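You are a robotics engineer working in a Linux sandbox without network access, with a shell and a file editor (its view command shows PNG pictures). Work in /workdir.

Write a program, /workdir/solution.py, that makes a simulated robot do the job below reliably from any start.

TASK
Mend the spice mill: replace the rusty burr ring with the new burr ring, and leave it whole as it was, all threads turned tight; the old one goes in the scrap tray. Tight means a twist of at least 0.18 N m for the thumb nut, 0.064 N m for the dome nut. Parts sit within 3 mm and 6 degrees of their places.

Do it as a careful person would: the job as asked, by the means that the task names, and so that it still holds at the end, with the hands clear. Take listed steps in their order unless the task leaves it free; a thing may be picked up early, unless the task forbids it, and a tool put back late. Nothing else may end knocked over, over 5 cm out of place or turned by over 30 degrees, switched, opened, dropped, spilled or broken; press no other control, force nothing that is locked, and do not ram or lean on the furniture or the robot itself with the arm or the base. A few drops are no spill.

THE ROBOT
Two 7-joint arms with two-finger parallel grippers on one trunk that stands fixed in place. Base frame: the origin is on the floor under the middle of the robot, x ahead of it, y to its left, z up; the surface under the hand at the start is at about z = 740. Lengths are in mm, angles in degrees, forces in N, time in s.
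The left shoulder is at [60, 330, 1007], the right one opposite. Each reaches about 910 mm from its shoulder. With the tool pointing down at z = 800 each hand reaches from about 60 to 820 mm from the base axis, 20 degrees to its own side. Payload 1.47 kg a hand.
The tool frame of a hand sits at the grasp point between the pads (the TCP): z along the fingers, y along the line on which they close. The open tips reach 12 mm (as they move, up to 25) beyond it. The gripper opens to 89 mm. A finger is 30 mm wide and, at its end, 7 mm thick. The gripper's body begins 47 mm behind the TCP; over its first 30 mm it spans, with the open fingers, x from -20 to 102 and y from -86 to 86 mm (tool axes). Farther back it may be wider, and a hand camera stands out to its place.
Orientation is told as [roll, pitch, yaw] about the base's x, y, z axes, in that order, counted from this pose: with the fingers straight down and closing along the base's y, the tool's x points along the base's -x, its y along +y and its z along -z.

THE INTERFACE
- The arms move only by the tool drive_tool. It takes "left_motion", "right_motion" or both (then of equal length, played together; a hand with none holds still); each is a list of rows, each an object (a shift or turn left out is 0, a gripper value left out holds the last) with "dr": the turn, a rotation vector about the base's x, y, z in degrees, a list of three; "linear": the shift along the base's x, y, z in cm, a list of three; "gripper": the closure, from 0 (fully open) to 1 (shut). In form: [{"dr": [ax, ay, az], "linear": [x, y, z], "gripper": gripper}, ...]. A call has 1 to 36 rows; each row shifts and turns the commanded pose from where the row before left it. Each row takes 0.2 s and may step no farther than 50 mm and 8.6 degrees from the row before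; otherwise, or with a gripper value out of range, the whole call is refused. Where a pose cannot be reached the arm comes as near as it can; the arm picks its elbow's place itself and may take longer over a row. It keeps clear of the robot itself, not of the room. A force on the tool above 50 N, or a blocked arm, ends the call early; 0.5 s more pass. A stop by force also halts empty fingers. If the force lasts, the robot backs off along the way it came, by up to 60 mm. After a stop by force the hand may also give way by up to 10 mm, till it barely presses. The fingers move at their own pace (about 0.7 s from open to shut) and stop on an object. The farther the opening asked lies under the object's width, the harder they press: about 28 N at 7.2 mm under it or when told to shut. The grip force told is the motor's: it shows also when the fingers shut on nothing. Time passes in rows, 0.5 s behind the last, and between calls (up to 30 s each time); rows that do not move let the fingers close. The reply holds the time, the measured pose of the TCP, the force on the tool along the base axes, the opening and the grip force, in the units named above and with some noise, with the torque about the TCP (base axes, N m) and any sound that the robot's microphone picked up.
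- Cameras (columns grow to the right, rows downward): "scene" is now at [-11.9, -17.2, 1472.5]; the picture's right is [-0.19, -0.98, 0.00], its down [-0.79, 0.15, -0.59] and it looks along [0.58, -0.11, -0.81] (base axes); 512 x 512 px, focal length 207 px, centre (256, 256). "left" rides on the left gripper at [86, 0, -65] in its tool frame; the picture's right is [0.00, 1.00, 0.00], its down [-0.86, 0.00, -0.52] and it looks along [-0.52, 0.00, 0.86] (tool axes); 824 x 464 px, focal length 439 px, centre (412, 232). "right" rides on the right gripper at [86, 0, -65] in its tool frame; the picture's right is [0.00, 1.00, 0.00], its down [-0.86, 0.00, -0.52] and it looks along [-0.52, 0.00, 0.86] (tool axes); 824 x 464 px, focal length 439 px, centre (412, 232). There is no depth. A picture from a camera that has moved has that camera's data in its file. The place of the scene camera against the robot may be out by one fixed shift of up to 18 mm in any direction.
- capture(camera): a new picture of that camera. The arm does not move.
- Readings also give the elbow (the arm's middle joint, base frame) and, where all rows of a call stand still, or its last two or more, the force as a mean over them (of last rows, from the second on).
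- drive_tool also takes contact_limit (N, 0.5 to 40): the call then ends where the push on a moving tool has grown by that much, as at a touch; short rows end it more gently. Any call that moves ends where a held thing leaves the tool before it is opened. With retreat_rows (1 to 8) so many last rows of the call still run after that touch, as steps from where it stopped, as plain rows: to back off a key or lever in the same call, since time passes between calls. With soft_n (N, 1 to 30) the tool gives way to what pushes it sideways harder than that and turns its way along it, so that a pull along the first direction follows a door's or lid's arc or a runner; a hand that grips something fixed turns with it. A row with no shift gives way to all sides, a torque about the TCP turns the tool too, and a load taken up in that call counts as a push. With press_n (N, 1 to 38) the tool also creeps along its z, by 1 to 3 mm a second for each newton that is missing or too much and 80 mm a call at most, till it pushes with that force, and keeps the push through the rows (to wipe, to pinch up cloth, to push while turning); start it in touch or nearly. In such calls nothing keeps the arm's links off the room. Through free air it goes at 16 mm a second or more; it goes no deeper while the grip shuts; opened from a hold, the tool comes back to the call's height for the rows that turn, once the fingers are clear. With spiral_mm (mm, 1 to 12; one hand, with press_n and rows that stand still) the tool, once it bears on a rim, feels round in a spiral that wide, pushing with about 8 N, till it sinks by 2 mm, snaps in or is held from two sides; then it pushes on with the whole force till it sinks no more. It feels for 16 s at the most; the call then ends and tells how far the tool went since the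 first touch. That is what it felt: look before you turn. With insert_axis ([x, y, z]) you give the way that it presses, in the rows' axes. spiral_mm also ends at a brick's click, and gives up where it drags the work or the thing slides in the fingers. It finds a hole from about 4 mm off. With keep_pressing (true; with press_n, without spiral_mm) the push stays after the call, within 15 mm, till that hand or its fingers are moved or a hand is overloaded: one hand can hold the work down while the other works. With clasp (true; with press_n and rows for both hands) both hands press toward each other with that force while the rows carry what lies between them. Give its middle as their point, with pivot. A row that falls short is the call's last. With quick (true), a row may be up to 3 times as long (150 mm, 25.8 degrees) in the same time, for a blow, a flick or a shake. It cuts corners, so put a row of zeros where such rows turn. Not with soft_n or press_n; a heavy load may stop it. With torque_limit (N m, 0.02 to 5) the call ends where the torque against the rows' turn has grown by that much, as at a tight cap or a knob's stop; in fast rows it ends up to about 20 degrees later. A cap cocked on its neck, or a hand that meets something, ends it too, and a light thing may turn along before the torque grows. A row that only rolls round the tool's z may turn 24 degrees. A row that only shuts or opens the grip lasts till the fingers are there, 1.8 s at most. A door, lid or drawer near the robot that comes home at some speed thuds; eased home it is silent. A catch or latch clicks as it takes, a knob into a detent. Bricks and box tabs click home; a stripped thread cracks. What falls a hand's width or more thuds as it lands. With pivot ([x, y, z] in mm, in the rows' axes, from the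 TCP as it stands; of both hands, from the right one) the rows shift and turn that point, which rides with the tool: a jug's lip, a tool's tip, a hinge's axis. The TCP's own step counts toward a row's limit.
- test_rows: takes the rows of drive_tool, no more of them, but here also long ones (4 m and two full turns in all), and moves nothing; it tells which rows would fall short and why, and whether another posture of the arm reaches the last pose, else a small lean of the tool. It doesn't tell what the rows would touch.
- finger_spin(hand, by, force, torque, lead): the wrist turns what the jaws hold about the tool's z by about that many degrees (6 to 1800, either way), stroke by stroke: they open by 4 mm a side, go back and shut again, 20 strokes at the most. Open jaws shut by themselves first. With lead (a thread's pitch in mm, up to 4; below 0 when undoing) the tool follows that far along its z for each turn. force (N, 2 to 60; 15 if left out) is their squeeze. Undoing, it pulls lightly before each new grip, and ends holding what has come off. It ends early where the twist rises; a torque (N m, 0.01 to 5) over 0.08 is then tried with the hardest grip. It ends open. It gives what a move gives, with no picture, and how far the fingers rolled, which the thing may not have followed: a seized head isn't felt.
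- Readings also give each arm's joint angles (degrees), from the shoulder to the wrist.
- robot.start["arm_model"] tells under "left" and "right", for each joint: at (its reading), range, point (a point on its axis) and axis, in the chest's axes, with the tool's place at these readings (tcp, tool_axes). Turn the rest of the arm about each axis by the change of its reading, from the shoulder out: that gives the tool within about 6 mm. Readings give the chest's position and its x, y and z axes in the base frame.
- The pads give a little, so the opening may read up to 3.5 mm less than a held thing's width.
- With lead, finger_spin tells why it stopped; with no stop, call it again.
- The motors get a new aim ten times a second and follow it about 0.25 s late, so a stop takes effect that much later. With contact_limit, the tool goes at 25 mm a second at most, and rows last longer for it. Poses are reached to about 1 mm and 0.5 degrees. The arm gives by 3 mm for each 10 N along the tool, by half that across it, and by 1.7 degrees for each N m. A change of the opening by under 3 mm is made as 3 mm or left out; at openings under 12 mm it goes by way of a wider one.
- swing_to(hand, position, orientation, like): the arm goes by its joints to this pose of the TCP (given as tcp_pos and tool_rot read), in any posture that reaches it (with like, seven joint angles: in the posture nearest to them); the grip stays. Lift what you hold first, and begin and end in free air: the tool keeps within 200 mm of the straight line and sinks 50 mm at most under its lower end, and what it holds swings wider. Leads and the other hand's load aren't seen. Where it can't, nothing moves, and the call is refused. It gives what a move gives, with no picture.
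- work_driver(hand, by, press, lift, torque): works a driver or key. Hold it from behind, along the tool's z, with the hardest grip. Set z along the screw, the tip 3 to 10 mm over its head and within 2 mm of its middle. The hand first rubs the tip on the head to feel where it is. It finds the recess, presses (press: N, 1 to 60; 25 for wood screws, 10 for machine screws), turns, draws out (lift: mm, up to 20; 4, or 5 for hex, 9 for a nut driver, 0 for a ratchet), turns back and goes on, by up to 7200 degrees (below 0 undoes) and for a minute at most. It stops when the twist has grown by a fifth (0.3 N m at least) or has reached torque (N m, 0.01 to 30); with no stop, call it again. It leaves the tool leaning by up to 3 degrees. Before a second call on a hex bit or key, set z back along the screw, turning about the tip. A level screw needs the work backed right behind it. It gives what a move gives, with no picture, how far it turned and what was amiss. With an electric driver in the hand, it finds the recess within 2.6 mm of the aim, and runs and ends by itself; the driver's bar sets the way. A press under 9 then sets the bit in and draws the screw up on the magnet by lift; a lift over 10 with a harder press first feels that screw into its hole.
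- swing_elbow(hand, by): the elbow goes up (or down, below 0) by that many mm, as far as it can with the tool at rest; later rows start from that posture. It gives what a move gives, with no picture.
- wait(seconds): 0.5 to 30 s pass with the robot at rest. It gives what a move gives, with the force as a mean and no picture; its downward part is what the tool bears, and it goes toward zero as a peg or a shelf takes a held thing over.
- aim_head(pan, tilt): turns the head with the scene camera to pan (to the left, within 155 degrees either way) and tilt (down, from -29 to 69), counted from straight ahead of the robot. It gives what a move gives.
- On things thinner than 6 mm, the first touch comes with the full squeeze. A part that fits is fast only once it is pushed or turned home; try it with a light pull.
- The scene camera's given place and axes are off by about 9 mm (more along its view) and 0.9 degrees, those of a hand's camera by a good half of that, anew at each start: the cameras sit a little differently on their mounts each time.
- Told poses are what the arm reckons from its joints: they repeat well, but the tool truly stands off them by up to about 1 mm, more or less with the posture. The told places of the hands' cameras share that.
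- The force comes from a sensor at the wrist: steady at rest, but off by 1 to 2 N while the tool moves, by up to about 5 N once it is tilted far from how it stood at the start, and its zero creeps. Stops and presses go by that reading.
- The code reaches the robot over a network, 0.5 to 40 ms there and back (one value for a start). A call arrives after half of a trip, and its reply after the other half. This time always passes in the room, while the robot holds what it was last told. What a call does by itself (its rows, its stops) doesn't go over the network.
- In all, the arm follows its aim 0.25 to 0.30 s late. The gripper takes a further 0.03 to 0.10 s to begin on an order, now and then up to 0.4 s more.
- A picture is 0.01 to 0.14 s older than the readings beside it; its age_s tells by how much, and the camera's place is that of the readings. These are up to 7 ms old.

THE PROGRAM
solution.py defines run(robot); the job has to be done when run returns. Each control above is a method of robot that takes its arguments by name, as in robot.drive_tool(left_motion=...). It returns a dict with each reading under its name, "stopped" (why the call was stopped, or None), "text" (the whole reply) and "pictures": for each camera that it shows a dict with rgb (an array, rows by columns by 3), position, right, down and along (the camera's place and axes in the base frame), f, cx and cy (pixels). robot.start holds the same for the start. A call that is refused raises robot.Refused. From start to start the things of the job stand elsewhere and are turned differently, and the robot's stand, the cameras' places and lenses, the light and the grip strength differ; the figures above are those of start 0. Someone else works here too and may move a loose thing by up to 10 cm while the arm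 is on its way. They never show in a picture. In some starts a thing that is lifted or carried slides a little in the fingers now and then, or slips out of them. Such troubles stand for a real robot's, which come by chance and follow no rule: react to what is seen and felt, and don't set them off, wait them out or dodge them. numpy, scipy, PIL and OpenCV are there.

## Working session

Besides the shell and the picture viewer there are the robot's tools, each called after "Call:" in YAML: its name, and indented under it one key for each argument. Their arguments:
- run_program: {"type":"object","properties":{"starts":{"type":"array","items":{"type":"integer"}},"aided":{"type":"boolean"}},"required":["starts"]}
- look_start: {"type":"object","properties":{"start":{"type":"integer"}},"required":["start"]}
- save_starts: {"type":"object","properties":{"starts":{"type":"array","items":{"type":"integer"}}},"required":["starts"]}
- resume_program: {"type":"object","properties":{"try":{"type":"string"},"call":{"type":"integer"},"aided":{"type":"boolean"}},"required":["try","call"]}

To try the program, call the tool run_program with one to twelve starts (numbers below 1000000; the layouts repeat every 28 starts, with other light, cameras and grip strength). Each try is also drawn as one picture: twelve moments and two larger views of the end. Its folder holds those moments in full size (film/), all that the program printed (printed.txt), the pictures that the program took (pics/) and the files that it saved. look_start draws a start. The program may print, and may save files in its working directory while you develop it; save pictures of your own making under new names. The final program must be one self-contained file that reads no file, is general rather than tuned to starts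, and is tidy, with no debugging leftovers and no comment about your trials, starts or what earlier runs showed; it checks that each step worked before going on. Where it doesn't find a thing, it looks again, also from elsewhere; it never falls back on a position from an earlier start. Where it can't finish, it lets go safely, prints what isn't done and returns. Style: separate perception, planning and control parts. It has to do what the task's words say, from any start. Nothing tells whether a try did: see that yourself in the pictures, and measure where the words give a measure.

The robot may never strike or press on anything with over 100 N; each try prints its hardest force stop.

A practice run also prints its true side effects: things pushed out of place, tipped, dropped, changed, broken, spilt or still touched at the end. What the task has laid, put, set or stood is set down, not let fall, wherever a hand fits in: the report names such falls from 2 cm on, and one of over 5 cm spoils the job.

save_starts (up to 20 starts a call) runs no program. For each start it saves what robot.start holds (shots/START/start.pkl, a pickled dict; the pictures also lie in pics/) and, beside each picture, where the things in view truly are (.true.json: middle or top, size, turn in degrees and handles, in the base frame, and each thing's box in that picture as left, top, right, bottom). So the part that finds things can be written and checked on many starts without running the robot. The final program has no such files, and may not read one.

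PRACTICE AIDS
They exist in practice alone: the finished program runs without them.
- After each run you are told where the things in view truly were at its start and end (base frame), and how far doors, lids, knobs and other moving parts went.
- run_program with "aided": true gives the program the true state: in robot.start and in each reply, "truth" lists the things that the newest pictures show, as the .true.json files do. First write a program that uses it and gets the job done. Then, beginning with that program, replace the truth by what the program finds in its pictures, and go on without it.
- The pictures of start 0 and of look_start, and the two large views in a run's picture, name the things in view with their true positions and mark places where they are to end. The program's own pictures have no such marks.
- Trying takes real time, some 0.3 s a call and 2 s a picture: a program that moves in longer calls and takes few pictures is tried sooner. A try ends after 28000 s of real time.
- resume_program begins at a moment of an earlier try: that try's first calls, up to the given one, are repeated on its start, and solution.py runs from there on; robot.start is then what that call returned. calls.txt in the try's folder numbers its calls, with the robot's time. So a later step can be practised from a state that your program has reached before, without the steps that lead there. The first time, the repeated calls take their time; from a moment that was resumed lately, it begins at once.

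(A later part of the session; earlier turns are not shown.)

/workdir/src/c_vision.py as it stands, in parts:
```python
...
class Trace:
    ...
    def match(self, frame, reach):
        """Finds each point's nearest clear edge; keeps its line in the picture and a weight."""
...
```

```bash
cd /workdir; cat src/b_things.py src/c_vision.py
```

```text
# ======================================================================================
# The things of the job. The mill's frame lies on its axis, in the top of the wooden box;
# a part's frame lies on its axis, in its underside.
# ======================================================================================

BOX_HEIGHT = 82.0
STUDS = ((52.0, 52.0), (-52.0, -52.0))
STUD_HEIGHT = 18.0
PLATE = 4.0
BOSS_TOP = 72.0
HUB_HEIGHT = 7.0
SHANK_TOP = 77.3
SPINDLE_TOP = 90.5
SOCKET_DEPTH = 12.0
RING_HEIGHT = 26.0
KNOB = np.array([-80.0, 0.0, 26.0])
TRAY_FLOOR = 4.0


def dome_profile(radius, z0, z1):
    return [(radius * np.cos(a), z0 + (z1 - z0) * np.sin(a)) for a in np.radians([0, 20, 40, 60, 80])]


def rounded_rectangle(x, y, radius):
    arc = circle(radius, 16)
    return np.concatenate([arc[np.arange(4 * k, 4 * k + 5) % 16] + corner
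                           for k, corner in enumerate(np.roll(rectangle(radius - x, x - radius, radius - y,
                                                                        y - radius), -1, 0))])


def box_shape():
    shape = prism(rectangle(-80, 80, -80, 80), -BOX_HEIGHT, 8 - BOX_HEIGHT)
    shape += prism(rectangle(-66, 66, -66, 66), 8 - BOX_HEIGHT, 0)
    for stud in STUDS:
        shape += STUD.placed(shift(*stud))
    return shape


def hopper_shape():
    shape = prism(rectangle(-65, 65, -65, 65), 0, PLATE)
    for stud in STUDS:
        shape += lathe([(4, PLATE - 0.1), (4, PLATE + 0.05)], 16).placed(shift(*stud))
    shape += lathe([(30.5, PLATE), (30.5, 23.5), (43, 50), (43, 56), (39.8, 56), (28, 23.5), (28, PLATE)], 40, True)
    shape += prism(rectangle(-40, 40, -5.1, 5.1), 51, 55.9)
    return shape + lathe([(11, 48), (11, BOSS_TOP), (5.6, BOSS_TOP), (5.6, 48)], 24, True)


def crank_shape():
    hub, hole = circle(11, 24, 30), hexagon(9, 24)
    shape = loft([(hub, 0), (hub, HUB_HEIGHT), (hole, HUB_HEIGHT), (hole, 0)], True)
    shape += prism(rectangle(-89, -8, -7.1, 7.1), 0.8, 6.2)
    return shape + lathe([(5.8, 6.2), (5.8, 11), (12, 18.5)] + dome_profile(12, 33, 39.8), 24).placed(shift(KNOB[0]))


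def spindle_shape():
    shank = hexagon(8.2, 24)
    cone, shaft, thread, tip = (circle(radius, 24, 30) for radius in (14.5, 5, 3, 2.1))
    return loft([(cone, -SOCKET_DEPTH), (shaft, 9), (shaft, 72.3), (shank, 72.3), (shank, SHANK_TOP),
                 (thread, SHANK_TOP), (thread, SPINDLE_TOP - 2), (tip, SPINDLE_TOP)])


def tip_depth(gap):
    """How far the fingertips reach beyond the TCP at this opening."""
    return float(np.interp(gap, [0, 14, 25, 36, 49, 67, 89], [24.3, 25.4, 25.1, 24.5, 23.2, 19.4, 12.2]))


def finger_shape(gap):
    """Both fingers in the tool's frame, a little larger than they are."""
    tip, inner = tip_depth(gap), gap / 2 - 0.8
    finger = loft([(rectangle(-16, 16, inner, inner + 20), tip - 60), (rectangle(-16, 16, inner, inner + 14), tip - 18),
                   (rectangle(-16, 16, inner, inner + 9), tip - 17), (rectangle(-16, 16, inner, inner + 9), tip + 0.5)])
    return finger + finger.placed(turn('z', 180))


STUD = lathe([(3, 0), (3, STUD_HEIGHT - 1.2), (2.2, STUD_HEIGHT)], 16)
BOX = box_shape()
HOPPER = hopper_shape()
CRANK = crank_shape()
SPINDLE = spindle_shape()
THUMB_NUT = lathe([(6.3, 0), (6.3, 4), (13.2, 4), (13.2, 14), (3.25, 14), (3.25, 0)], 32, True)
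DOME_NUT = lathe([(12, 0)] + dome_profile(12, 12, 20), 24)
RING = loft([(hexagon(44, 36), 0), (hexagon(44, 36), RING_HEIGHT), (circle(18.5, 36, 30), RING_HEIGHT),
             (circle(16, 36, 30), 0)], True)
TRAY = loft([(rounded_rectangle(60, 50, 12), 0), (rounded_rectangle(60, 50, 12), 25),
             (rounded_rectangle(57, 47, 9), 25), (rounded_rectangle(57, 47, 9), TRAY_FLOOR)])


# ======================================================================================
# Perception: pictures, and the fitting of shapes to their edges
# ======================================================================================

CAMERA_MOUNT = shift(86, 0, -65) @ turn('y', -31.0) @ turn('z', 90)


class Camera:
    """A camera, and how it truly sits against where it is told to be."""

    def __init__(self):
        self.error = np.eye(4)
        self.calibrated = False


class View:
    """One picture with its camera's pose, and the fingers that hide a part of it."""

    def __init__(self, picture, camera, gap=None):
        axes = np.column_stack([picture['right'], picture['down'], picture['along']])
        self.told = pose(picture['position'], Rotation.from_matrix(axes).as_matrix())
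        self.camera = camera
        self.focal = float(picture['f'])
        self.centre = np.array([picture['cx'], picture['cy']], float) - 0.5
        self.rgb = np.asarray(picture['rgb'], np.uint8)
        self.size = np.array(self.rgb.shape[1::-1])
        self.tool = self.told @ inverse(CAMERA_MOUNT)
        self.fingers = None if gap is None else finger_shape(gap).placed(self.tool)
        self.tones = tones_of(self.rgb)
        self.fields = {}

    @property
    def pose(self):
        return self.told @ self.camera.error

    @property
    def eye(self):
        return self.pose[:3, 3]

    def project(self, points):
        local = apply(inverse(self.pose), points)
        return local[..., :2] / np.maximum(local[..., 2:], 1.0) * self.focal + self.centre

    def contains(self, pixels, border=4):
        return np.all((pixels >= border) & (pixels <= self.size - 1 - border), -1)

    def on_plane(self, pixels, z):
        """Where the rays through these pixels meet a level plane."""
        flat = (np.asarray(pixels, float) - self.centre) / self.focal
        rays = np.concatenate([flat, np.ones_like(flat[..., :1])], -1) @ self.pose[:3, :3].T
        return self.eye + rays * (z - self.eye[2]) / np.minimum(rays[..., 2:], -1e-3)

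    def edge_field(self, blur):
        """At each pixel, the direction of the edges near it as a vector of twice their angle."""
        if blur not in self.fields:
            dx, dy = (cv2.Sobel(self.tones, -1, *order) / 4 for order in ((1, 0), (0, 1)))
            xx, yy, xy = ((first * second).sum(2) for first, second in ((dx, dx), (dy, dy), (dx, dy)))
            field = np.dstack([xx - yy, 2 * xy]) / (xx + yy + (1.5 * EDGE_CONTRAST) ** 2)[..., None]
            self.fields[blur] = cv2.copyMakeBorder(cv2.GaussianBlur(field, (0, 0), blur)[1:-1, 1:-1],
                                                   1, 1, 1, 1, cv2.BORDER_CONSTANT)
        return self.fields[blur]

    def hidden(self, points, shapes, slack=1.0):
        """Which points lie behind one of the shapes or behind the fingers."""
        triangles = np.concatenate([shape.triangles for shape in [*shapes, self.fingers] if shape is not None])
        triangles = triangles - self.eye
        normals = np.cross(triangles[:, 1] - triangles[:, 0], triangles[:, 2] - triangles[:, 0])
        offsets = np.sum(normals * triangles[:, 0], 1)
        triangles, normals, offsets = (values[offsets < 0] for values in (triangles, normals, offsets))
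        rays = points - self.eye
        rays *= 1 - slack / np.linalg.norm(rays, axis=1, keepdims=True)
        covered = rays @ normals.T < offsets
        for k in range(3):
            covered &= rays @ np.cross(triangles[:, k], triangles[:, k - 1]).T >= 0
        return covered.any(1)


def tones_of(rgb):
    """Lightness and two colour differences, on a scale that shade and exposure change little."""
    logs = np.log(cv2.GaussianBlur(rgb.astype(np.float32), (0, 0), 0.7) + 14)
    red, green, blue = np.moveaxis(logs, 2, 0)
    return np.dstack([(red + green + blue) / 3, 0.9 * (red - green), 0.6 * (green - blue)])


def sample(image, pixels):
    """Reads an image between its pixels."""
    flat = np.asarray(pixels, np.float32).reshape(-1, 2)
    rows = np.concatenate([flat, np.zeros((-len(flat) % 256, 2), np.float32)]).reshape(-1, 256, 2)
    values = cv2.remap(image, rows, None, cv2.INTER_LINEAR, borderMode=cv2.BORDER_REPLICATE)
    return values.reshape(-1, *image.shape[2:])[:len(flat)].reshape(*pixels.shape[:-1], *image.shape[2:])


class Trace:
    """Points along those edges of a shape that a view shows, in the shape's own frame."""

    def __init__(self, view, shape, frame, others=(), spacing=4.0):
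        self.view = view
        edges = shape.outline(apply(inverse(frame), view.eye))
        ends = view.project(apply(frame, edges))
        lengths = np.minimum(np.linalg.norm(ends[:, 1] - ends[:, 0], axis=1), 800)
        reached = np.cumsum(lengths)
        marks = np.arange(spacing / 2, reached[-1], spacing)
        index = np.searchsorted(reached, marks)
        along = edges[index, 1] - edges[index, 0]
        points = edges[index, 1] - along * ((reached[index] - marks) / lengths[index])[:, None]
        placed = apply(frame, points)
        shown = view.contains(view.project(placed))
        shown[shown] = ~view.hidden(placed[shown], [shape.placed(frame), *others])
        self.points = points[shown]
        self.tangents = (along / np.linalg.norm(along, axis=1, keepdims=True))[shown]

    def __len__(self):
        return len(self.points)

    def pixels(self, frame):
        """Where the points fall in the picture, and the directions across their edges."""
        pixels = self.view.project(apply(frame, self.points))
        along = self.view.project(apply(frame, self.points + 0.2 * self.tangents)) - pixels
        along /= np.linalg.norm(along, axis=1, keepdims=True) + 1e-9
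        return pixels, along[:, ::-1] * [1, -1]

    def agreement(self, frame, shifts, blur, most=160):
        """For each shift of the frame, how well the picture's edges run along the points, summed over them."""
        stride = 1 + len(self) // most
        _, across = self.pixels(frame)
        x, y = across[::stride].T
        pixels = self.view.project(apply(frame, self.points[::stride]) + shifts[:, None])
        field = sample(self.view.edge_field(blur), pixels)
        return stride * (field[..., 0] @ (x * x - y * y) + field[..., 1] @ (2 * x * y))

    def edge_profiles(self, frame, reach):
        """The strength of edges at every half pixel across each point's edge."""
        pixels, across = self.pixels(frame)
        offsets = np.arange(-reach - 1, reach + 1.01, 0.5)
        lines = pixels[:, None] + offsets[:, None] * across[:, None]
        tones = sum(sample(self.view.tones, lines + side * (across[:, None, ::-1] * [1, -1])) for side in (-1, 0, 1))
        return offsets[2:-2], np.linalg.norm(tones[:, 4:] - tones[:, :-4], axis=2) / 3

    def match(self, frame, reach):
        """Finds each point's nearest clear edge; keeps its line in the picture and a weight."""
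        pixels, self.across = self.pixels(frame)
        offsets, strength = self.edge_profiles(frame, reach + 0.5)
        before, here, after = strength[:, :-2], strength[:, 1:-1], strength[:, 2:]
        clear = here ** 2 / (here ** 2 + EDGE_CONTRAST ** 2) * ((here >= before) & (here > after))
        best = np.argmax(clear * np.exp(-0.5 * (offsets[1:-1] / (0.7 * reach)) ** 2), 1)
        rows = np.arange(len(best))
        before, here, after = before[rows, best], here[rows, best], after[rows, best]
        found = offsets[1:-1][best] + 0.25 * (before - after) / np.minimum(before - 2 * here + after, -1e-6)
        self.weights = clear[rows, best]
        self.levels = np.sum(pixels * self.across, 1) + np.where(self.weights > 0, found, 0)

    def misses(self, frame):
        return np.sum(self.view.project(apply(frame, self.points)) * self.across, 1) - self.levels

    def support(self, frame):
        """For each point, from 0 to 1, how clearly an edge passes through it."""
        self.match(frame, 2.5)
        return self.weights * np.exp(-0.5 * (self.misses(frame) / 0.9) ** 2)


EDGE_CONTRAST = 0.06


def robust_step(misses, count, weights, scale, stiffness):
    """A few rounds of reweighted least squares on count small parameters, each held by a spring."""
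    base = misses(np.zeros(count))
    slopes = np.column_stack([(misses(1e-3 * unit) - base) / 1e-3 for unit in np.eye(count)])
    springs, rest = stiffness
    step = np.zeros(count)
    for _ in range(5):
        trust = weights / (1 + ((base + slopes @ step) / scale) ** 2) ** 2
        normal = slopes.T @ (slopes * trust[:, None]) + np.diag(springs)
        step = np.linalg.solve(normal, springs * rest - slopes.T @ (trust * base))
    return step


def grid(*spans):
    """All combinations of steps; each span is (reach, step)."""
    axes = [np.arange(-round(reach / step), round(reach / step) + 1) * step for reach, step in spans]
    return np.stack(np.meshgrid(*axes, indexing='ij'), -1).reshape(-1, len(axes))
```

```bash
cd /workdir; cat dev/mech.py
```

```text
import pickle,builtins
LOG=open('log.txt','w')
np.set_printoptions(suppress=True,precision=2,linewidth=200)
def log(*a): print(*a,file=LOG,flush=True)
def vec(T): return np.r_[T[:3,3],yaw_of(T)].round(1)
class Rig:
    def __init__(s,robot):
        s.robot=robot; s.readings=dict(robot.start); s.n=0
        s.hands={h:Hand(s,h) for h in ('left','right')}
    def call(s,name,**k):
        r=getattr(s.robot,name)(**k); s.readings.update(r); s.n+=1
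        e=[l for l in r['text'].split('\n') if not l.startswith(('left_','right_','chest','head','time','left joints','right joints'))]
        if e and name!='capture': log('   !',s.n,e)
        return r
    def tr(s,*names):
        o=[t for t in s.readings['truth'] if 'centre' in t and any(n in t['name'] for n in names)]
        for t in o: log('      ',t['name'],t['centre'],'yaw',t['yaw'],'tilt',t['tilt'],t['foot_top_z'])
        return o
class Hand:
    def __init__(s,rig,side):
        s.rig,s.side=rig,side; s.aim=s.pose
        s.shoulder=np.array(rig.readings['chest position'])+rig.readings['arm_model'][side]['point'][0]
    def get(s,k): return np.array(s.rig.readings[f'{s.side}_{k}'],float)
    @property
    def pose(s): return pose(s.get('tcp_pos'),Rotation.from_euler('xyz',s.get('tool_rot'),degrees=True).as_matrix())@turn('y',180)
    def log(s,t=''): log(s.rig.n,t,s.side,'t',s.rig.readings['time'],s.get('tcp_pos'),s.get('tool_rot'),'F',s.get('contact_force'),'T',s.get('torque'),'gap',s.get('finger_gap'),s.get('grip_force'),'elb',s.get('elbow')[2],'j67',s.get('joint angles')[5:])
    def drive(s,rows,**k):
        for i in range(0,len(rows),36):
            r=s.rig.call('drive_tool',**{s.side+'_motion':rows[i:i+36]},**k)
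            if r['stopped']: break
        for row in rows:
            s.aim=pose(s.aim[:3,3]+10*np.array(row.get('linear',[0,0,0])),Rotation.from_rotvec(row.get('dr',[0,0,0]),degrees=True).as_matrix()@s.aim[:3,:3])
        m=s.pose
        if r['stopped'] or 'press_n' in k or distance(m,s.aim)>1.0: s.aim[:3,3]=m[:3,3]
        if r['stopped'] or np.linalg.norm(turn_between(m,s.aim))>.5: s.aim[:3,:3]=m[:3,:3]
        return r['stopped']
    def rows(s,a,b,step):
        dy=wrap(yaw_of(b)-yaw_of(a))
        if abs(dy)>40:
            est=180+s.get('joint angles')[6]*(1 if s.side=='left' else -1)
            az0,az1=(bearing(x[:3,3]-s.shoulder) for x in (a,b))
            dy=az1+(yaw_of(b)-az1)%360-az0-est-wrap(yaw_of(a)-az0-est)
        rest=turn_between(turn('z',-yaw_of(a))@a,turn('z',-yaw_of(b))@b)
        n=int(np.ceil(max(1,distance(a,b)/step,np.hypot(dy,np.linalg.norm(rest))/8)))
        P=[turn('z',yaw_of(a)+dy*t)@nudge([0,0,0,*np.radians(rest*t)])@turn('z',-yaw_of(a))@a for t in np.linspace(0,1,n+1)]
        return [{'linear':((b[:3,3]-a[:3,3])/n/10).tolist(),'dr':turn_between(p,q).tolist()} for p,q in zip(P,P[1:])]
    def move(s,*goals,step=35,gap=None,still=0,**k):
        rows=[];a=s.aim
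        for b in goals: rows+=s.rows(a,b,step); a=b
        if gap is not None: rows[0]['gripper']=1-gap/88.8
        st=s.drive(rows+[{}]*still,**k); s.log('move'); return st
    def by(s,dz,**k): return s.move(shift(0,0,dz)@s.aim,**k)
    def grip(s,gap): s.drive([{'gripper':1-gap/88.8}]); s.log('grip')
    def snap(s,name):
        s.drive([{}]); r=dict(s.rig.call('capture',camera=s.side)); r['state']={k:v for k,v in s.rig.readings.items() if k not in('pictures','arm_model')}
        pickle.dump(r,open(name+'.pkl','wb'))
    def roll(s,deg,step=22):
        n=int(np.ceil(abs(deg)/step)); ax=-s.aim[:3,2]; return [{'dr':(ax*deg/n).tolist()}]*n
def at(p,yaw,lean=0,off=(0,0,0)): return pose(p)@attitude(yaw,lean)@pose(-np.array(off,float))
def zat(T,z): T=T.copy(); T[2,3]=z; return T
def travel(h,goal,z,**k): h.move(zat(h.aim,max(z,h.aim[2,3])),zat(goal,max(z,goal[2,3])),goal,**k)
def G(g): return {'gripper':1-g/88.8}
def unscrew(h,rig,span,dia,name):
    turns=0
    for more in (5.9,.5,.5,.5,.5,1):
        n=int(round(more*360/span)); one=[G(dia-9)]+h.roll(span)+[{},G(dia+9)]+h.roll(-span)+[{'linear':[0,0,span/3600]}]
        per=36//len(one)
        for i in range(0,n,per): h.drive(one*min(per,n-i))
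        turns+=n*span/360; h.grip(dia-9); z=h.aim.copy(); st=h.by(9,step=1.5,contact_limit=2.5 if 'dome' in name else 4); log('turns',turns); rig.tr(name,'spindle')
        if not st and ('thumb' in name or turns>6.6): return
        h.move(z,step=3); h.grip(dia+9)
def screw(h,rig,span,dia,name,target,other=None):
    z0=h.aim[2,3]
    for i in range(int(9*360/span)):
        h.drive([G(dia-4)]); st=h.drive(h.roll(-span,15),torque_limit=0.08); h.log('stroke %d'%i)
        if i%4==0 or st: rig.tr(name)
        y=yaw_of(h.aim)
        if i==0 and not st: y0=y+span
        if st and i*span>3*360:
            h.grip(dia-12)
            for k in range(14):
                T=[]
                for j in range(3): h.drive([{},{}]); T.append(float(h.get('torque')[2]))
                log('tq',round(yaw_of(h.pose),1),T,other.get('mean force') if other else '',other.get('torque') if other else '');rig.tr(name,*(['spindle','crank'] if other else []))
                if np.mean(T)>target: break
                h.drive(h.roll(-2.5))
            return
        h.drive([G(dia+9)]+h.roll((y0-y)%360 if st else span)+[{'linear':[0,0,-span/3600]}])
def setdown(h,goal,z,opening):
    travel(h,shift(0,0,8)@goal,z,step=25); h.by(-14,step=1.2,contact_limit=3); p=h.aim.copy(); h.grip(opening); h.by(70); return p
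def pickup(h,goal,z,opening,closed,name):
    travel(h,shift(0,0,40)@goal,z,gap=opening); h.snap(name+'_table'); h.move(shift(0,0,8)@goal); h.move(goal,step=3,contact_limit=5); h.grip(closed)
def insert(h,rig,goal,above,z,name,names,limit=4,**sp):
    travel(h,shift(0,0,above+6)@goal,z,step=25); h.snap(name+'_over'); rig.tr(*names)
    st=h.by(-above-9,step=1.2,contact_limit=limit); rig.tr(*names); log('left to go',h.pose[2,3]-goal[2,3])
    if h.pose[2,3]-goal[2,3]>sp.pop('ok',2):
        h.snap(name+'_stuck'); h.drive([{}]*3,press_n=8,spiral_mm=3,insert_axis=[0,0,-1]); h.log('spiral'); rig.tr(*names); log('left to go',h.pose[2,3]-goal[2,3])
    h.snap(name+'_in')
def run(robot):
    rig=Rig(robot); a,b=rig.hands['left'],rig.hands['right']
    m=np.array(rig.tr('hopper')[0]['centre']); m[2]=0
    tray=rig.tr('scrap tray')[0]
    b.move(at([330,-330,1100],0))
    az=bearing(m-a.shoulder)
    for i,(y,l,z) in enumerate([(45,0,985),(135,0,975),(150,30,980),(225,0,975),(300,0,975)]): a.move(at(m+[0,0,z],az+y,l)); a.snap('cal%d'%i)
    def holder(zk=0):
        k=at(m+[-80,0,917+zk],20,-60,(0,0,13))
        b.move(k@shift(0,0,-70),gap=50); b.snap('knob%d'%rig.n); b.move(k,step=10,contact_limit=5); b.grip(18); rig.tr('crank','spindle')
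    def unhold(): b.grip(50); b.move(b.aim@shift(0,0,-70)); b.move(at([m[0]-250,-250,1100],0))
    holder()
    log('== dome off'); a.move(at(m+[0,0,975],az+45),gap=34); a.move(at(m+[0,0,928],az+45),step=10)
    unscrew(a,rig,270,24,'dome'); a.by(18,step=3); a.snap('dome_off'); rig.tr('dome','spindle','crank')
    dz=a.pose[2,3]-rig.tr('dome')[0]['foot_top_z'][0]
    pd=setdown(a,at(m+[62,125,740+dz],270),985,36)
    log('== crank off'); cg=at(m+[-30,0,894+1+25.4-1.5],180)
    travel(a,shift(0,0,40)@cg,985,gap=28); a.snap('crank_pre'); a.move(cg,step=5,contact_limit=5); a.grip(5); rig.tr('crank','spindle'); unhold(); a.snap('crank_held')
    a.by(30,step=2,contact_limit=10); a.snap('crank_off'); rig.tr('crank','spindle')
    pc=setdown(a,at(m+[-10,130,740+26.4],180),975,28); rig.tr('crank')
    pn=[]
    for i,(sx,y) in enumerate(((1,225),(-1,45))):
        log('== thumb off',i); p=m+[52*sx,52*sx,855]
        travel(a,at(p+[0,0,30],y-40),975,gap=35); a.snap('thumb_pre%d'%i); a.move(at(p,y-40),step=8)
        unscrew(a,rig,80,26,'thumb'); a.by(15,step=3); a.snap('thumb_off%d'%i)
        pn.append(setdown(a,at(m+[104+42*i,125,769],270),975,36))
    log('== hopper off'); hg=at(m+[0,0,903],180)
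    travel(a,shift(0,0,45)@hg,975,gap=40); a.snap('hop_pre'); a.move(hg,step=8); a.grip(8); a.snap('hop_held'); a.by(100,step=4,contact_limit=15); a.snap('hop_off'); rig.tr('hopper','spindle','rusty')
    ph=setdown(a,at(m+[-180,105,903-82],180),1005,40); rig.tr('hopper')
    log('== ring out'); L=28; off=(-5,0,17); rg=at(m+[0,0,836],150,L,off)
    travel(a,shift(0,0,110)@rg,975,gap=58); a.snap('old_pre'); a.move(shift(0,0,12)@rg,step=12,contact_limit=5); a.snap('old_near'); a.move(rg,step=2,contact_limit=5); a.grip(34); a.snap('old_held')
    a.by(25,step=2,contact_limit=25); rig.tr('rusty','spindle'); a.by(90,step=6,contact_limit=10); a.snap('old_off'); rig.tr('rusty','spindle')
    setdown(a,at([*tray['centre'][:2],744+26],150,L,off),985,56); a.snap('tray'); rig.tr('rusty','tray')
    travel(a,at(m+[0,0,950],150,L,off),985); a.snap('socket'); a.move(at(m+[0,0,950],150)); a.snap('socket2')
    log('== ring in'); n=rig.tr('new burr')[0]; y=n['yaw']+30; y=150+wrap(y-150,60)
    pickup(a,at([*n['centre'][:2],766],y,L,off),985,58,34,'new'); a.snap('new_held')
    travel(a,shift(0,0,115)@rg,985,step=25); a.snap('new_top'); a.move(shift(0,0,25)@rg,step=5,contact_limit=5)
    insert(a,rig,rg,12,0,'new',['new','spindle']); a.grip(58); a.move(shift(0,0,110)@rg,step=15); a.snap('new_done'); rig.tr('new','spindle')
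    log('== hopper on'); pickup(a,ph,990,40,8,'hop'); travel(a,shift(0,0,100)@hg,1003,step=25); a.snap('hop_top'); rig.tr('hopper','spindle')
    a.move(shift(0,0,50)@hg,step=6,contact_limit=5); a.snap('hop_mid')
    insert(a,rig,hg,42,0,'hop',['hopper','spindle']); a.grip(40); a.by(50); a.snap('hop_done'); rig.tr('hopper','spindle','new')
    for i,(sx,y) in enumerate(((1,225),(-1,45))):
        log('== thumb on',i); p=m+[52*sx,52*sx,855]
        pickup(a,pn[i],975,36,17,'thumb%d'%i)
        insert(a,rig,at(p+[0,0,6],y+40),8,975,'thumb%d'%i,['thumb'],3,ok=4)
        screw(a,rig,80,26,'thumb',0.26); a.grip(35); a.by(40); a.snap('thumb_done%d'%i)
    log('== crank on'); travel(a,at(m+[0,0,945],180),975); a.snap('shank'); sp=rig.tr('spindle')[0]; y=wrap(sp['yaw'],60)
    pickup(a,pc,975,28,5,'crank'); cg2=pose(m)@turn('z',y)@pose(-m)@cg
    insert(a,rig,shift(0,0,1.5)@cg2,19,975,'crank',['crank','spindle'],3)
    n=int(abs(y)/4)+1
    for i in range(n): a.move(pose(m)@turn('z',-y/n)@pose(-m)@a.aim)
    rig.tr('crank','spindle'); holder(3); a.grip(28); a.by(50); a.snap('crank_done'); rig.tr('crank','spindle')
    log('== dome on'); pickup(a,pd,985,36,15,'dome')
    insert(a,rig,at(m+[0,0,907+dz],az+315),8,985,'dome',['dome','spindle'],3,ok=4)
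    screw(a,rig,270,24,'dome',0.12,b); a.grip(35); a.by(50); unhold(); a.snap('end'); rig.tr('')
```

```bash
cd /workdir; cat dev/geo.py dev/dims.py dev/show.py; ls runs/016_start24 | tr '\n' ' '; echo; for s in 13 10; do echo ==== $s; sed -n '/== crank off/,/== thumb off 0/p' runs/016_start$s/log.txt | cut -c1-170; done
```

```text
import sys,pickle,glob
sys.path.insert(0,'/workdir/dev')
import numpy as np
def lib(*parts):
    g={}
    for p in parts:
        f=glob.glob('/workdir/src/%s_*.py'%p)[0]; exec(compile(open(f).read(),f,'exec'),g)
    return g
def crop(im,c,half,sc,flip=True,gamma=0.7):
    import cv2
    M=np.array([[sc,0,(half-c[0])*sc],[0,sc,(half-c[1])*sc]],float)
    o=cv2.warpAffine(im,M,(int(2*half*sc),int(2*half*sc)),flags=cv2.INTER_CUBIC)
    return (255*(o/255.)**gamma).astype(np.uint8),M
def overlay(view,pixsets,c=None,half=100,sc=4,gamma=0.7,flip=True):
    import cv2
    if c is None: c=np.concatenate(pixsets).mean(0)
    o,M=crop(view.rgb,c,half,sc,gamma=gamma)
    cols=[(0,255,0),(0,255,255),(255,255,0),(255,0,255)]
    for i,px in enumerate(pixsets):
        for q in px@M[:,:2].T+M[:,2]:
            cv2.circle(o,(int(round(q[0]*16)),int(round(q[1]*16))),14,cols[i%4],-1,cv2.LINE_AA,4)
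    return o[::-1,::-1].copy() if flip else o
def mont(ims,cols,out='/workdir/dev/v.png'):
    import cv2
    ims=list(ims)
    while len(ims)%cols: ims.append(np.zeros_like(ims[0]))
    cv2.imwrite(out,np.vstack([np.hstack(ims[i:i+cols]) for i in range(0,len(ims),cols)])[:,:,::-1])
np.set_printoptions(suppress=True,precision=2,linewidth=200)
from geo import *
g=lib('a','c'); globals().update(g)
def finger_shape(gap):
    tip=np.interp(gap,[0,14,25,36,49,67,89],[24.3,25.4,25.1,24.5,23.2,19.4,12.2])
    s=None
    for side in (1,-1):
        def rect(x,i,o): 
            y=sorted([side*(gap/2+i),side*(gap/2+o)]); return rectangle(-x,x,*y)
        f=loft([(rect(19,-2,24),tip-75),(rect(18,-2,16),tip-30),(rect(17,-2,9),tip+2)])
        s=f if s is None else s+f
    return s
g['finger_shape']=finger_shape
D0=dict(fl=54,kt0=3,pw=65,pt=4,hr=4,fo0=30,fz=26,fo1=42.5,fh=58,fi1=40,fi0=27.5,bw=5,bz1=57.9,bz0=50,br=11,bb=48,bt=72,bore=5.5,
 nb=7,nz=5,nr=12.7,nh=14,ni=3.4, dr=12.3,dz=11,dh=20,
 hub=11,hh=7,cw=7,c0=.5,c1=6.5,cl=88,kx=81,kr=12,kn=6.5,k0=12,k1=18,k2=32,kt=40,
 bp=80,bph=10,ww=66,st=52,sr=3,sh=18,
 sp=5,hx=8,hz0=84,hz1=91,tip=102.5,tr=3,
 ra=44,rh=26,ri1=17.5,ri0=14.5)
D=dict(D0,fl=50,fh=56,fo1=43,bz1=55.9,bph=8,fo0=30.5,fz=23.5,fi0=28,fi1=39.8,bz0=51,nz=4,nb=6.3,nr=13.2,ni=3.25,dr=12,dz=12,cw=7.1,c0=.8,c1=6.2,cl=89,kx=80,kn=5.8,k0=11,k1=18.5,k2=33,kt=39.7,kt0=2.6)
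def hopper(d):
    s=prism(rectangle(-d['pw'],d['pw'],-d['pw'],d['pw']),0,d['pt'])
    s+=lathe([(d['fo0'],d['pt']),(d['fo0'],d['fz']),(d['fo1'],d['fl']),(d['fo1'],d['fh']),(d['fi1'],d['fh']),(d['fi0'],d['fz']),(d['fi0'],d['pt'])],48,True)
    s+=prism(rectangle(-40,40,-d['bw'],d['bw']),d['bz0'],d['bz1'])
    s+=lathe([(d['br'],d['bb']),(d['br'],d['bt']),(d['bore'],d['bt']),(d['bore'],d['bb'])],32,True)
    return s
def thumb(d): return lathe([(d['nb'],0),(d['nb'],d['nz']),(d['nr'],d['nz']),(d['nr'],d['nh']),(d['ni'],d['nh']),(d['ni'],0)],36,True)
def dome(d): return lathe([(d['dr'],0)]+[(d['dr']*np.cos(a),d['dz']+(d['dh']-d['dz'])*np.sin(a)) for a in np.radians([0,15,30,45,60,75,85])],24)
def crank(d):
    s=loft([(circle(d['hub'],24,30),0),(circle(d['hub'],24,30),d['hh']),(hexagon(8.8,24),d['hh']),(hexagon(8.8,24),0)],True)
    s+=prism(rectangle(-d['cl'],-8,-d['cw'],d['cw']),d['c0'],d['c1'])
    s+=lathe([(d['kn'],d['c1']),(d['kn'],d['k0']),(d['kr'],d['k1']),(d['kr'],d['k2'])]+[(d['kr']*np.cos(a),d['k2']+(d['kt']-d['k2'])*np.sin(a)) for a in np.radians([25,50,75])],24).placed(shift(-d['kx']))
    return s
def box(d):
    s=prism(rectangle(-d['bp'],d['bp'],-d['bp'],d['bp']),-82,-82+d['bph'])+prism(rectangle(-d['ww'],d['ww'],-d['ww'],d['ww']),-82+d['bph'],0)
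    for k in (1,-1): s+=lathe([(d['sr'],0),(d['sr'],d['sh']-1),(d['sr']-1,d['sh'])],16).placed(shift(k*d['st'],k*d['st']))
    return s
def mill(d):
    return hopper(d)+box(d)+thumb(d).placed(shift(d['st'],d['st'],d['pt']))+thumb(d).placed(shift(-d['st'],-d['st'],d['pt']))+dome(d).placed(shift(0,0,79))+crank(d).placed(shift(0,0,72.3)@turn('y',-d['kt0']))
def load(f,cam):
    r=pickle.load(open(f,'rb')); h=list(r['pictures'])[0]
    v=View(r['pictures'][h],cam,r['state'][h+'_finger_gap']); v.truth=r['truth']; return v
def fit_view(v,shape,frame):
    for spans,blur in ((((16,2),(16,2),(16,4)),3.),(((3,.75),(3,.75),(8,1.5)),1.2)):
        t=Trace(v,shape,frame); c=apply(inverse(v.pose),apply(frame,t.points)).mean(0)
        o=grid(*spans)@(v.pose[:3,:3]@np.column_stack([[1,0,0],[0,1,0],c/c[2]])).T
        frame=pose(o[t.agreement(frame,o,blur).argmax()])@frame
    t=Trace(v,shape,frame)
    for reach in (4,4,3,3,2):
        t.match(frame,reach)
        st=robust_step(lambda x:t.misses(frame@nudge(x)),6,t.weights,reach/2.5,(np.array([.1,.1,.1,3e3,3e3,3e3]),np.zeros(6)))
        frame=frame@nudge(st)
    return t,frame
def bundle(views,shape,frame):
    cam=views[0].camera; ts=[]
    for v in views: ts.append(fit_view(v,shape,frame)[0])
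    for it,reach in enumerate((20,8,3,2,2,2)):
        if it==2: ts=[Trace(v,shape,frame) for v in views]
        if it>=2:
            for t in ts: t.match(frame,reach)
        e0=cam.error
        def m(x):
            cam.error=e0@nudge(x[:6]); f=frame@nudge(x[6:]); return np.concatenate([t.misses(f) for t in ts])
        st=robust_step(m,12,np.concatenate([t.weights for t in ts]),reach/2.5,(np.full(12,1e-3),np.zeros(12)))
        cam.error=e0@nudge(st[:6]); frame=frame@nudge(st[6:])
    return ts,frame
def vec(T): return np.r_[T[:3,3],Rotation.from_matrix(T[:3,:3]).as_rotvec(degrees=True)]
if __name__=='__main__':
    import time
    S=mill(D); print(len(S.triangles))
    for st in (1,4,16,17,22,26):
      for h in ('left','right'):
        t0=time.time(); cam=Camera(); vs=[load(f'/workdir/runs/014_start{st}/{h}{i}.pkl',cam) for i in range(7)]
        c=[t for v in vs for t in v.truth if t['name']=='hopper'][0]['centre']
        ts,F=bundle(vs,S,shift(c[0],c[1],822))
        print(st,h,'cam',vec(cam.error),'mill',vec(F)-[c[0],c[1],822,0,0,0],np.array([t.support(F).mean() for t in ts]),round(time.time()-t0,1))
        if st==1 and h=='left': mont([overlay(t.view,[t.pixels(F)[0]],half=170,sc=2.4) for t in ts[1:5]],2)
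import sys,pickle,cv2,numpy as np
# usage: show.py out scale file...
def load(f):
    r=pickle.load(open(f,'rb')); p=list(r['pictures'].values())[0]; return p
if __name__=='__main__':
    out=sys.argv[1]; sc=float(sys.argv[2]); ims=[]
    for f in sys.argv[3:]:
        im=load(f)['rgb'][::-1,::-1]
        im=(255*(im/255.)**0.7).astype(np.uint8)
        im=cv2.resize(im,None,fx=sc,fy=sc,interpolation=cv2.INTER_CUBIC)
        cv2.putText(im,f.split('/')[-1],(5,20),0,0.6,(255,255,0),1); ims.append(im)
    c=1 if sc>1.2 else 2
    while len(ims)%c: ims.append(np.zeros_like(ims[0]))
    cv2.imwrite(out,np.vstack([np.hstack(ims[i:i+c]) for i in range(0,len(ims),c)])[:,:,::-1])
cal0.pkl cal1.pkl cal2.pkl cal3.pkl cal4.pkl calls.txt crank_done.pkl crank_held.pkl crank_in.pkl crank_off.pkl crank_over.pkl crank_pre.pkl crank_stuck.pkl crank_table.pkl dome_in.pkl dome_off.pkl dome_over.pkl dome_stuck.pkl dome_table.pkl end.pkl film film.png hop_done.pkl hop_held.pkl hop_in.pkl hop_mid.pkl hop_off.pkl hop_over.pkl hop_pre.pkl hop_table.pkl hop_top.pkl knob17.pkl knob539.pkl log.txt new_done.pkl new_held.pkl new_in.pkl new_over.pkl new_stuck.pkl new_table.pkl new_top.pkl old_held.pkl old_near.pkl old_off.pkl old_pre.pkl pics printed.txt shank.pkl socket.pkl socket2.pkl solution.py thumb0_in.pkl thumb0_over.pkl thumb0_table.pkl thumb1_in.pkl thumb1_over.pkl thumb1_stuck.pkl thumb1_table.pkl thumb_done0.pkl thumb_done1.pkl thumb_off0.pkl thumb_off1.pkl thumb_pre0.pkl thumb_pre1.pkl tray.pkl 
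==== 13
== crank off
47 move left t 126.9 [524.4  20.7 959.5] [  -0.2   -0.3 -179.9] F [-0.3 -0.3  0.4] T [ 0.06 -0.04  0.01] gap 28.1 0.1 elb 1269.0 j67 [67.5 29. ]
50 move left t 130.0 [525.8  19.5 917.8] [  -0.2   -0.3 -179.8] F [-0.9  0.   0.4] T [ 0.01 -0.13  0.01] gap 28.1 0.0 elb 1262.9 j67 [61.6 28.4]
51 grip left t 130.9 [525.9  19.5 917.9] [  -0.2   -0.3 -179.8] F [-0.9 -0.3  0.6] T [-0.03 -0.13  0.02] gap 14.0 25.5 elb 1263.0 j67 [61.6 28.4]
       burr spindle [555.0, 20.0, 861.0] yaw -178.0 tilt 0 [810.0, 912.0]
       crank handle [513.0, 19.0, 913.0] yaw -180.0 tilt 2 [891.0, 935.0]
52 grip right t 132.1 [464.2  15.8 923.7] [  0.2 -60.1  20.1] F [ 0.6 -0.1  0. ] T [0.02 0.03 0.03] gap 50.4 0.1 elb 1299.9 j67 [ 25.5 -38.9]
53 move right t 133.2 [407.1  -5.3 958.8] [  0.2 -60.1  20.1] F [ 0.4 -0.2 -0.4] T [ 0.05 -0.03  0.03] gap 50.4 0.1 elb 1301.9 j67 [ 20.4 -46.1]
54 move right t 136.4 [ 305.5 -249.7 1100.4] [0.1 0.  0.2] F [ 0.2  0.4 -0.1] T [-0.05  0.03  0.  ] gap 50.4 0.0 elb 1246.0 j67 [  94.2 -144.3]
57 move left t 140.7 [525.3  19.6 948.7] [  -0.2   -0.3 -179.8] F [-0.4  0.2 -0.5] T [-0.02 -0.07  0.  ] gap 14.0 25.7 elb 1267.0 j67 [65.9 29. ]
       burr spindle [555.0, 20.0, 861.0] yaw -178.0 tilt 0 [810.0, 912.0]
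       crank handle [513.0, 20.0, 943.0] yaw -180.0 tilt 3 [921.0, 965.0]
60 move left t 145.4 [545.5 150.3 774. ] [  -0.1   -0.1 -179.8] F [-0.4  0.1 -0.3] T [-0.01 -0.1   0.01] gap 14.0 25.5 elb 1244.0 j67 [38.3  9.6]
   ! 61 ["stopped in row 9 (left hand): the force on the tool changed by as much as was asked; the commanded pose now lies on the row's line, as far along as the tool got
61 move left t 147.7 [545.3 149.6 767.5] [  -0.2   -0.3 -179.9] F [-0.7  0.   1. ] T [ 0.05 -0.01 -0.02] gap 14.0 25.6 elb 1241.0 j67 [37.8  9.3]
62 grip left t 148.6 [545.1 151.3 766.4] [  -0.2   -0.3 -179.8] F [-0.3  2.1 -0.9] T [ 0.04 -0.03  0.  ] gap 27.6 0.1 elb 1241.0 j67 [37.7  9.1]
63 move left t 149.5 [544.3 149.5 837.6] [  -0.1   -0.2 -179.9] F [-0.9 -0.5  0.2] T [ 0.07 -0.12  0.  ] gap 28.4 0.1 elb 1266.1 j67 [46.6 12.9]
       crank handle [534.0, 150.0, 760.0] yaw -180.0 tilt 0 [740.0, 780.0]
== thumb off 0
==== 10
== crank off
   ! 47 ['stops so far: 1']
47 move left t 132.5 [574.3 170.4 959. ] [ -0.1  -0.1 180. ] F [-0.2  0.6 -0.4] T [-0.08 -0.02  0.  ] gap 27.9 0.0 elb 1262.9 j67 [69.   1.3]
   ! 48 ['stops so far: 1']
   ! 50 ['stops so far: 1']
50 move left t 135.5 [574.1 169.3 919.2] [  -0.1   -0.1 -180. ] F [0.2 0.  0. ] T [-0.02  0.03 -0.02] gap 27.9 0.0 elb 1254.0 j67 [64.1 -0.9]
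   ! 51 ['stops so far: 1']
51 grip left t 136.5 [574.2 169.5 919.2] [ -0.1  -0.1 180. ] F [-0.1  0.5  0.1] T [-0.02  0.09  0.03] gap 14.0 24.6 elb 1254.0 j67 [64.1 -1. ]
       burr spindle [605.0, 170.0, 861.0] yaw -177.0 tilt 0 [810.0, 912.0]
       crank handle [563.0, 169.0, 912.0] yaw 180.0 tilt 3 [890.0, 935.0]
   ! 52 ['stops so far: 1']
52 grip right t 137.4 [514.6 165.8 923.2] [  0.4 -59.9  19.7] F [-0.1 -0.1  0. ] T [ 0.01 -0.02  0.01] gap 50.4 0.1 elb 1179.1 j67 [ -10.7 -102.5]
   ! 53 ['stops so far: 1']
53 move right t 138.8 [457.2 145.3 958.8] [  0.4 -59.9  19.7] F [-0.4  0.1 -0.2] T [ 0.02 -0.07 -0.02] gap 50.4 0.0 elb 1209.0 j67 [  -7.4 -102.5]
   ! 54 ['stops so far: 1']
54 move right t 142.0 [ 354.8 -250.5 1100.4] [ 0.4  0.1 -0.3] F [-0.3 -1.1  0.7] T [ 0.16 -0.04 -0.01] gap 50.4 0.1 elb 1281.1 j67 [  88.1 -167.5]
   ! 55 ['stops so far: 1']
   ! 57 ['stops so far: 1']
57 move left t 146.4 [574.6 169.2 949.1] [   0.    0. -180.] F [ 0.   0.  -1.2] T [-0.02 -0.02 -0.02] gap 14.0 24.9 elb 1260.0 j67 [67.7  0.7]
   ! 58 ['stops so far: 1']
       burr spindle [605.0, 170.0, 861.0] yaw -177.0 tilt 0 [810.0, 912.0]
       crank handle [564.0, 169.0, 942.0] yaw 180.0 tilt 3 [919.0, 965.0]
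   ! 60 ['stops so far: 1']
60 move left t 151.2 [595.6 300.4 774.1] [   0.     0.  -179.9] F [ 0.2  0.2 -0.7] T [-0.04  0.02 -0.01] gap 14.0 25.0 elb 1208.0 j67 [ 47.7 -23.3]
   ! 61 ['stops so far: 1', "stopped in row 6 (left hand): the force on the tool changed by as much as was asked; the commanded pose now lies on the row's line, as far al
61 move left t 152.9 [595.5 300.1 769.5] [ -0.1  -0.1 180. ] F [-0.1  0.2  0.2] T [-0.04  0.04 -0.01] gap 14.0 24.2 elb 1206.0 j67 [ 47.4 -23.5]
   ! 62 ['stops so far: 1']
62 grip left t 153.9 [595.6 300.9 769. ] [   0.    -0.1 -180. ] F [-0.1  2.6 -1.2] T [-0.08  0.   -0.02] gap 27.9 0.1 elb 1206.0 j67 [ 47.3 -23.6]
   ! 63 ['stops so far: 1']
63 move left t 154.9 [595.  300.4 839.2] [ -0.1  -0.1 180. ] F [ 0.1  0.4 -0.6] T [-0.08  0.03  0.  ] gap 28.3 0.3 elb 1234.8 j67 [ 54.  -18.8]
       crank handle [586.0, 300.0, 760.0] yaw -180.0 tilt 0 [740.0, 780.0]
== thumb off 0
```

```bash
cd /workdir; cat > dev/lg.py <<'E'
import sys,re
f=sys.argv[1]; a=sys.argv[2]; b=sys.argv[3] if len(sys.argv)>3 else '@@@'
on=False
for l in open(f):
    if b in l and on: break
    if a in l: on=True
    if not on: continue
    l=re.sub(r"'stops so far: \d+',? ?",'',l.rstrip())
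    if re.match(r'\s*! \d+ \[\]',l): continue
    l=l.replace("the force on the tool changed by as much as was asked; the commanded pose now lies on the row's line, as far along as the tool got",'TOUCH')
    l=re.sub(r'\s+',' ',l).replace('[ ','[').replace(' ]',']')
    l=re.sub(r' elb .*','',l)
    print(l[:230])
E
python dev/lg.py runs/016_start13/log.txt '== crank on' '== dome on'; python dev/lg.py runs/016_start24/log.txt '== crank on' '== dome on'
```

```text
== crank on
507 move left t 966.7 [554.1 20.4 944.3] [-0.2 -0.3 -179.8] F [-0.2 0.5 0.2] T [-0.08 -0.04 0.] gap 35.2 0.0
 burr spindle [555.0, 20.0, 861.0] yaw -178.0 tilt 0 [810.0, 912.0]
510 move left t 970.0 [545.9 148.9 807.6] [-0.3 -0.5 -179.8] F [-0.7 -0.2 0.4] T [0.01 -0.11 -0.01] gap 28.4 0.0
513 move left t 971.5 [546.5 151.3 775.4] [-0.1 -0.5 -179.6] F [-0.7 3.9 2.1] T [-0.31 -0.06 -0.04] gap 28.1 0.0
 ! 514 ["stopped in row 3 (left hand): TOUCH"]
514 move left t 972.6 [545.8 151.3 772.8] [0.1 -0.4 -179.5] F [-0.6 3.9 -0.1] T [-0.26 -0.07 -0.01] gap 28.1 0.1
515 grip left t 973.6 [545.2 148. 773.6] [-0.4 -0.3 -180.] F [0.1 0.1 0.5] T [-0.02 0. 0.] gap 5.6 0.0
516 move left t 977.6 [524.8 19.1 946.2] [0. -0.1 -177.8] F [-1. 0. 0.1] T [-0.01 -0.14 0.01] gap 5.6 0.1
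 burr spindle [555.0, 20.0, 861.0] yaw -178.0 tilt 0 [810.0, 912.0]
 crank handle [534.0, 150.0, 760.0] yaw -180.0 tilt 0 [740.0, 780.0]
519 move left t 983.7 [525.3 19.2 916.2] [-0.1 -0.2 -177.8] F [-0.6 -0.2 0.4] T [0.02 -0.09 0.] gap 5.6 0.1
 burr spindle [555.0, 20.0, 861.0] yaw -178.0 tilt 0 [810.0, 912.0]
 crank handle [534.0, 150.0, 760.0] yaw -180.0 tilt 0 [740.0, 780.0]
left to go -4.199999999999932
522 move left t 985.2 [524.3 20.6 916.7] [-0.1 -0.1 -179.6] F [-0.1 0.1 0.9] T [-0.01 -0.03 0.] gap 5.6 0.0
 burr spindle [555.0, 20.0, 861.0] yaw -178.0 tilt 0 [810.0, 912.0]
 crank handle [534.0, 150.0, 760.0] yaw -180.0 tilt 0 [740.0, 780.0]
523 move right t 988.5 [407.5 -4.7 961.2] [-0.3 -60. 20.3] F [1.3 0.3 0.5] T [-0.04 0.13 0.02] gap 50.4 0.0
526 move right t 992.6 [464.4 16.2 926.6] [-0.3 -60. 20.3] F [1.1 0.4 0.6] T [-0.05 0.15 0.] gap 50.4 0.1
527 grip right t 993.7 [464.4 16.3 926.6] [-0.2 -60. 20.3] F [1. 0.3 0.6] T [-0.05 0.15 0.] gap 18.4 0.1
 burr spindle [555.0, 20.0, 861.0] yaw -178.0 tilt 0 [810.0, 912.0]
 crank handle [534.0, 150.0, 760.0] yaw -180.0 tilt 0 [740.0, 780.0]
528 grip left t 994.6 [525.2 20.5 916.8] [-0.1 -0.1 -179.6] F [-0.6 0.5 0.4] T [-0.08 -0.11 0.] gap 27.6 0.0
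529 move left t 995.6 [524.5 20.8 966.8] [-0.1 -0.1 -179.6] F [-0.8 0.5 0.] T [-0.09 -0.13 0.01] gap 27.6 0.0
 burr spindle [555.0, 20.0, 861.0] yaw -178.0 tilt 0 [810.0, 912.0]
 crank handle [534.0, 150.0, 760.0] yaw -180.0 tilt 0 [740.0, 780.0]
== crank on
519 move left t 969.9 [554.3 119.6 945.8] [0.4 0.1 179.5] F [0. -1.3 0.7] T [0.15 0. 0.02] gap 35.5 0.0
 burr spindle [555.0, 121.0, 861.0] yaw -174.0 tilt 0 [810.0, 912.0]
522 move left t 973.3 [545.6 250.4 808.] [0. -0.2 179.7] F [-0.1 -1.2 0.6] T [0.13 -0.01 0.01] gap 28.5 0.1
 ! 525 ['stops so far: 1, the hardest at 50 N', 'stopped in row 1 (left hand): the force on the tool passed its limit at 50 N (the readings are from after the stop); the commanded pose is now the measured one']
525 move left t 975.1 [544.1 250.7 780.] [0.4 -0.8 179.8] F [0.2 -0.4 0.2] T [0.17 0.02 0.01] gap 28.5 0.0
 ! 526 ['stops so far: 1, the hardest at 50 N']
526 move left t 976.4 [545.3 252.1 769.5] [0. 0.2 179.9] F [1. 1.6 1.7] T [-0.1 0.05 0.05] gap 28.2 0.1
 ! 527 ['stops so far: 1, the hardest at 50 N']
527 grip left t 977.4 [545. 251.2 768.9] [0. 0.2 179.9] F [0.2 -0.8 0.5] T [0.09 -0.01 0.01] gap 14.1 25.2
 ! 528 ['stops so far: 1, the hardest at 50 N']
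528 move left t 981.4 [525.1 116.7 945.8] [-0.3 0.4 -174.] F [0.4 -1.1 -0.2] T [0.12 0.03 0.02] gap 14.1 25.0
 ! 529 ['stops so far: 1, the hardest at 50 N']
 burr spindle [555.0, 121.0, 861.0] yaw -174.0 tilt 0 [810.0, 912.0]
 crank handle [516.0, 116.0, 937.0] yaw -174.0 tilt 1 [917.0, 957.0]
 ! 531 ['stops so far: 1, the hardest at 50 N', "stopped in row 18 (left hand): TOUCH"]
531 move left t 986.2 [525.3 116.5 928.4] [-0.3 0.4 -174.] F [-0.3 -0.7 0.8] T [0.08 -0.05 0.02] gap 14.1 25.8
 burr spindle [555.0, 121.0, 861.0] yaw -174.0 tilt 0 [810.0, 912.0]
 crank handle [516.0, 116.0, 920.0] yaw -174.0 tilt 1 [899.0, 940.0]
left to go 8.0
 ! 532 ['stops so far: 1, the hardest at 50 N']
 ! 534 ['the left tool went since the first touch: [-2.5, 0.8, -6.9]', 'stops so far: 1, the hardest at 50 N', 'stopped in row 3 (left hand): it sank and bears again, or is held from two sides; the commanded pose is now the measur
534 spiral left t 994.6 [522.9 117.3 921.3] [-0.2 1.3 -172.7] F [0.2 -1. 1.3] T [0.08 -0.08 0.01] gap 14.1 25.1
 burr spindle [555.0, 121.0, 861.0] yaw -173.0 tilt 0 [810.0, 912.0]
 crank handle [513.0, 116.0, 913.0] yaw -173.0 tilt 2 [891.0, 935.0]
left to go 0.8999999999999773
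 ! 535 ['stops so far: 1, the hardest at 50 N']
 ! 537 ['stops so far: 1, the hardest at 50 N']
537 move left t 996.2 [522.8 118.7 921.5] [-0.1 1.4 -175.6] F [0.1 -1.1 0.3] T [0.09 -0.04 0.01] gap 14.1 25.1
 ! 538 ['stops so far: 1, the hardest at 50 N']
538 move left t 996.9 [523. 120.1 921.4] [-0.1 1.5 -178.5] F [0.4 -0.9 0.4] T [0.07 -0.03 0.02] gap 14.1 25.0
 burr spindle [555.0, 121.0, 861.0] yaw -173.0 tilt 0 [810.0, 912.0]
 crank handle [513.0, 120.0, 913.0] yaw -179.0 tilt 2 [890.0, 935.0]
 ! 539 ['stops so far: 1, the hardest at 50 N']
539 move right t 999.9 [406.7 95.5 961.8] [-0.4 -60. 20.4] F [0.1 -0.6 0.] T [0.02 0.01 0.09] gap 50.6 0.1
 ! 540 ['stops so far: 1, the hardest at 50 N']
 ! 542 ['stops so far: 1, the hardest at 50 N']
542 move right t 1004.0 [464.3 116.6 926.5] [-0.3 -60. 20.2] F [0.1 -0.9 0.2] T [0.04 0.03 0.14] gap 50.6 0.1
 ! 543 ['stops so far: 1, the hardest at 50 N']
543 grip right t 1005.2 [464.3 116.6 926.7] [-0.3 -60. 20.2] F [-0.2 -1. 0.3] T [-0.12 0.02 0.01] gap 23.7 18.7
 burr spindle [555.0, 121.0, 861.0] yaw -173.0 tilt 0 [810.0, 912.0]
 crank handle [513.0, 120.0, 913.0] yaw -179.0 tilt 2 [890.0, 935.0]
 ! 544 ['stops so far: 1, the hardest at 50 N']
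544 grip left t 1006.2 [523. 120. 921.5] [-0.1 1.5 -178.5] F [0.1 -0.8 0.4] T [0.08 -0.01 0.02] gap 28.5 0.1
 ! 545 ['stops so far: 1, the hardest at 50 N']
545 move left t 1007.1 [522.8 120.2 970.4] [-0.1 1.5 -178.5] F [0.3 -0.8 0.1] T [0.09 0.01 0.02] gap 28.5 0.1
 ! 546 ['stops so far: 1, the hardest at 50 N']
 burr spindle [555.0, 121.0, 861.0] yaw -173.0 tilt 0 [810.0, 912.0]
 crank handle [513.0, 120.0, 913.0] yaw -179.0 tilt 2 [890.0, 935.0]
```

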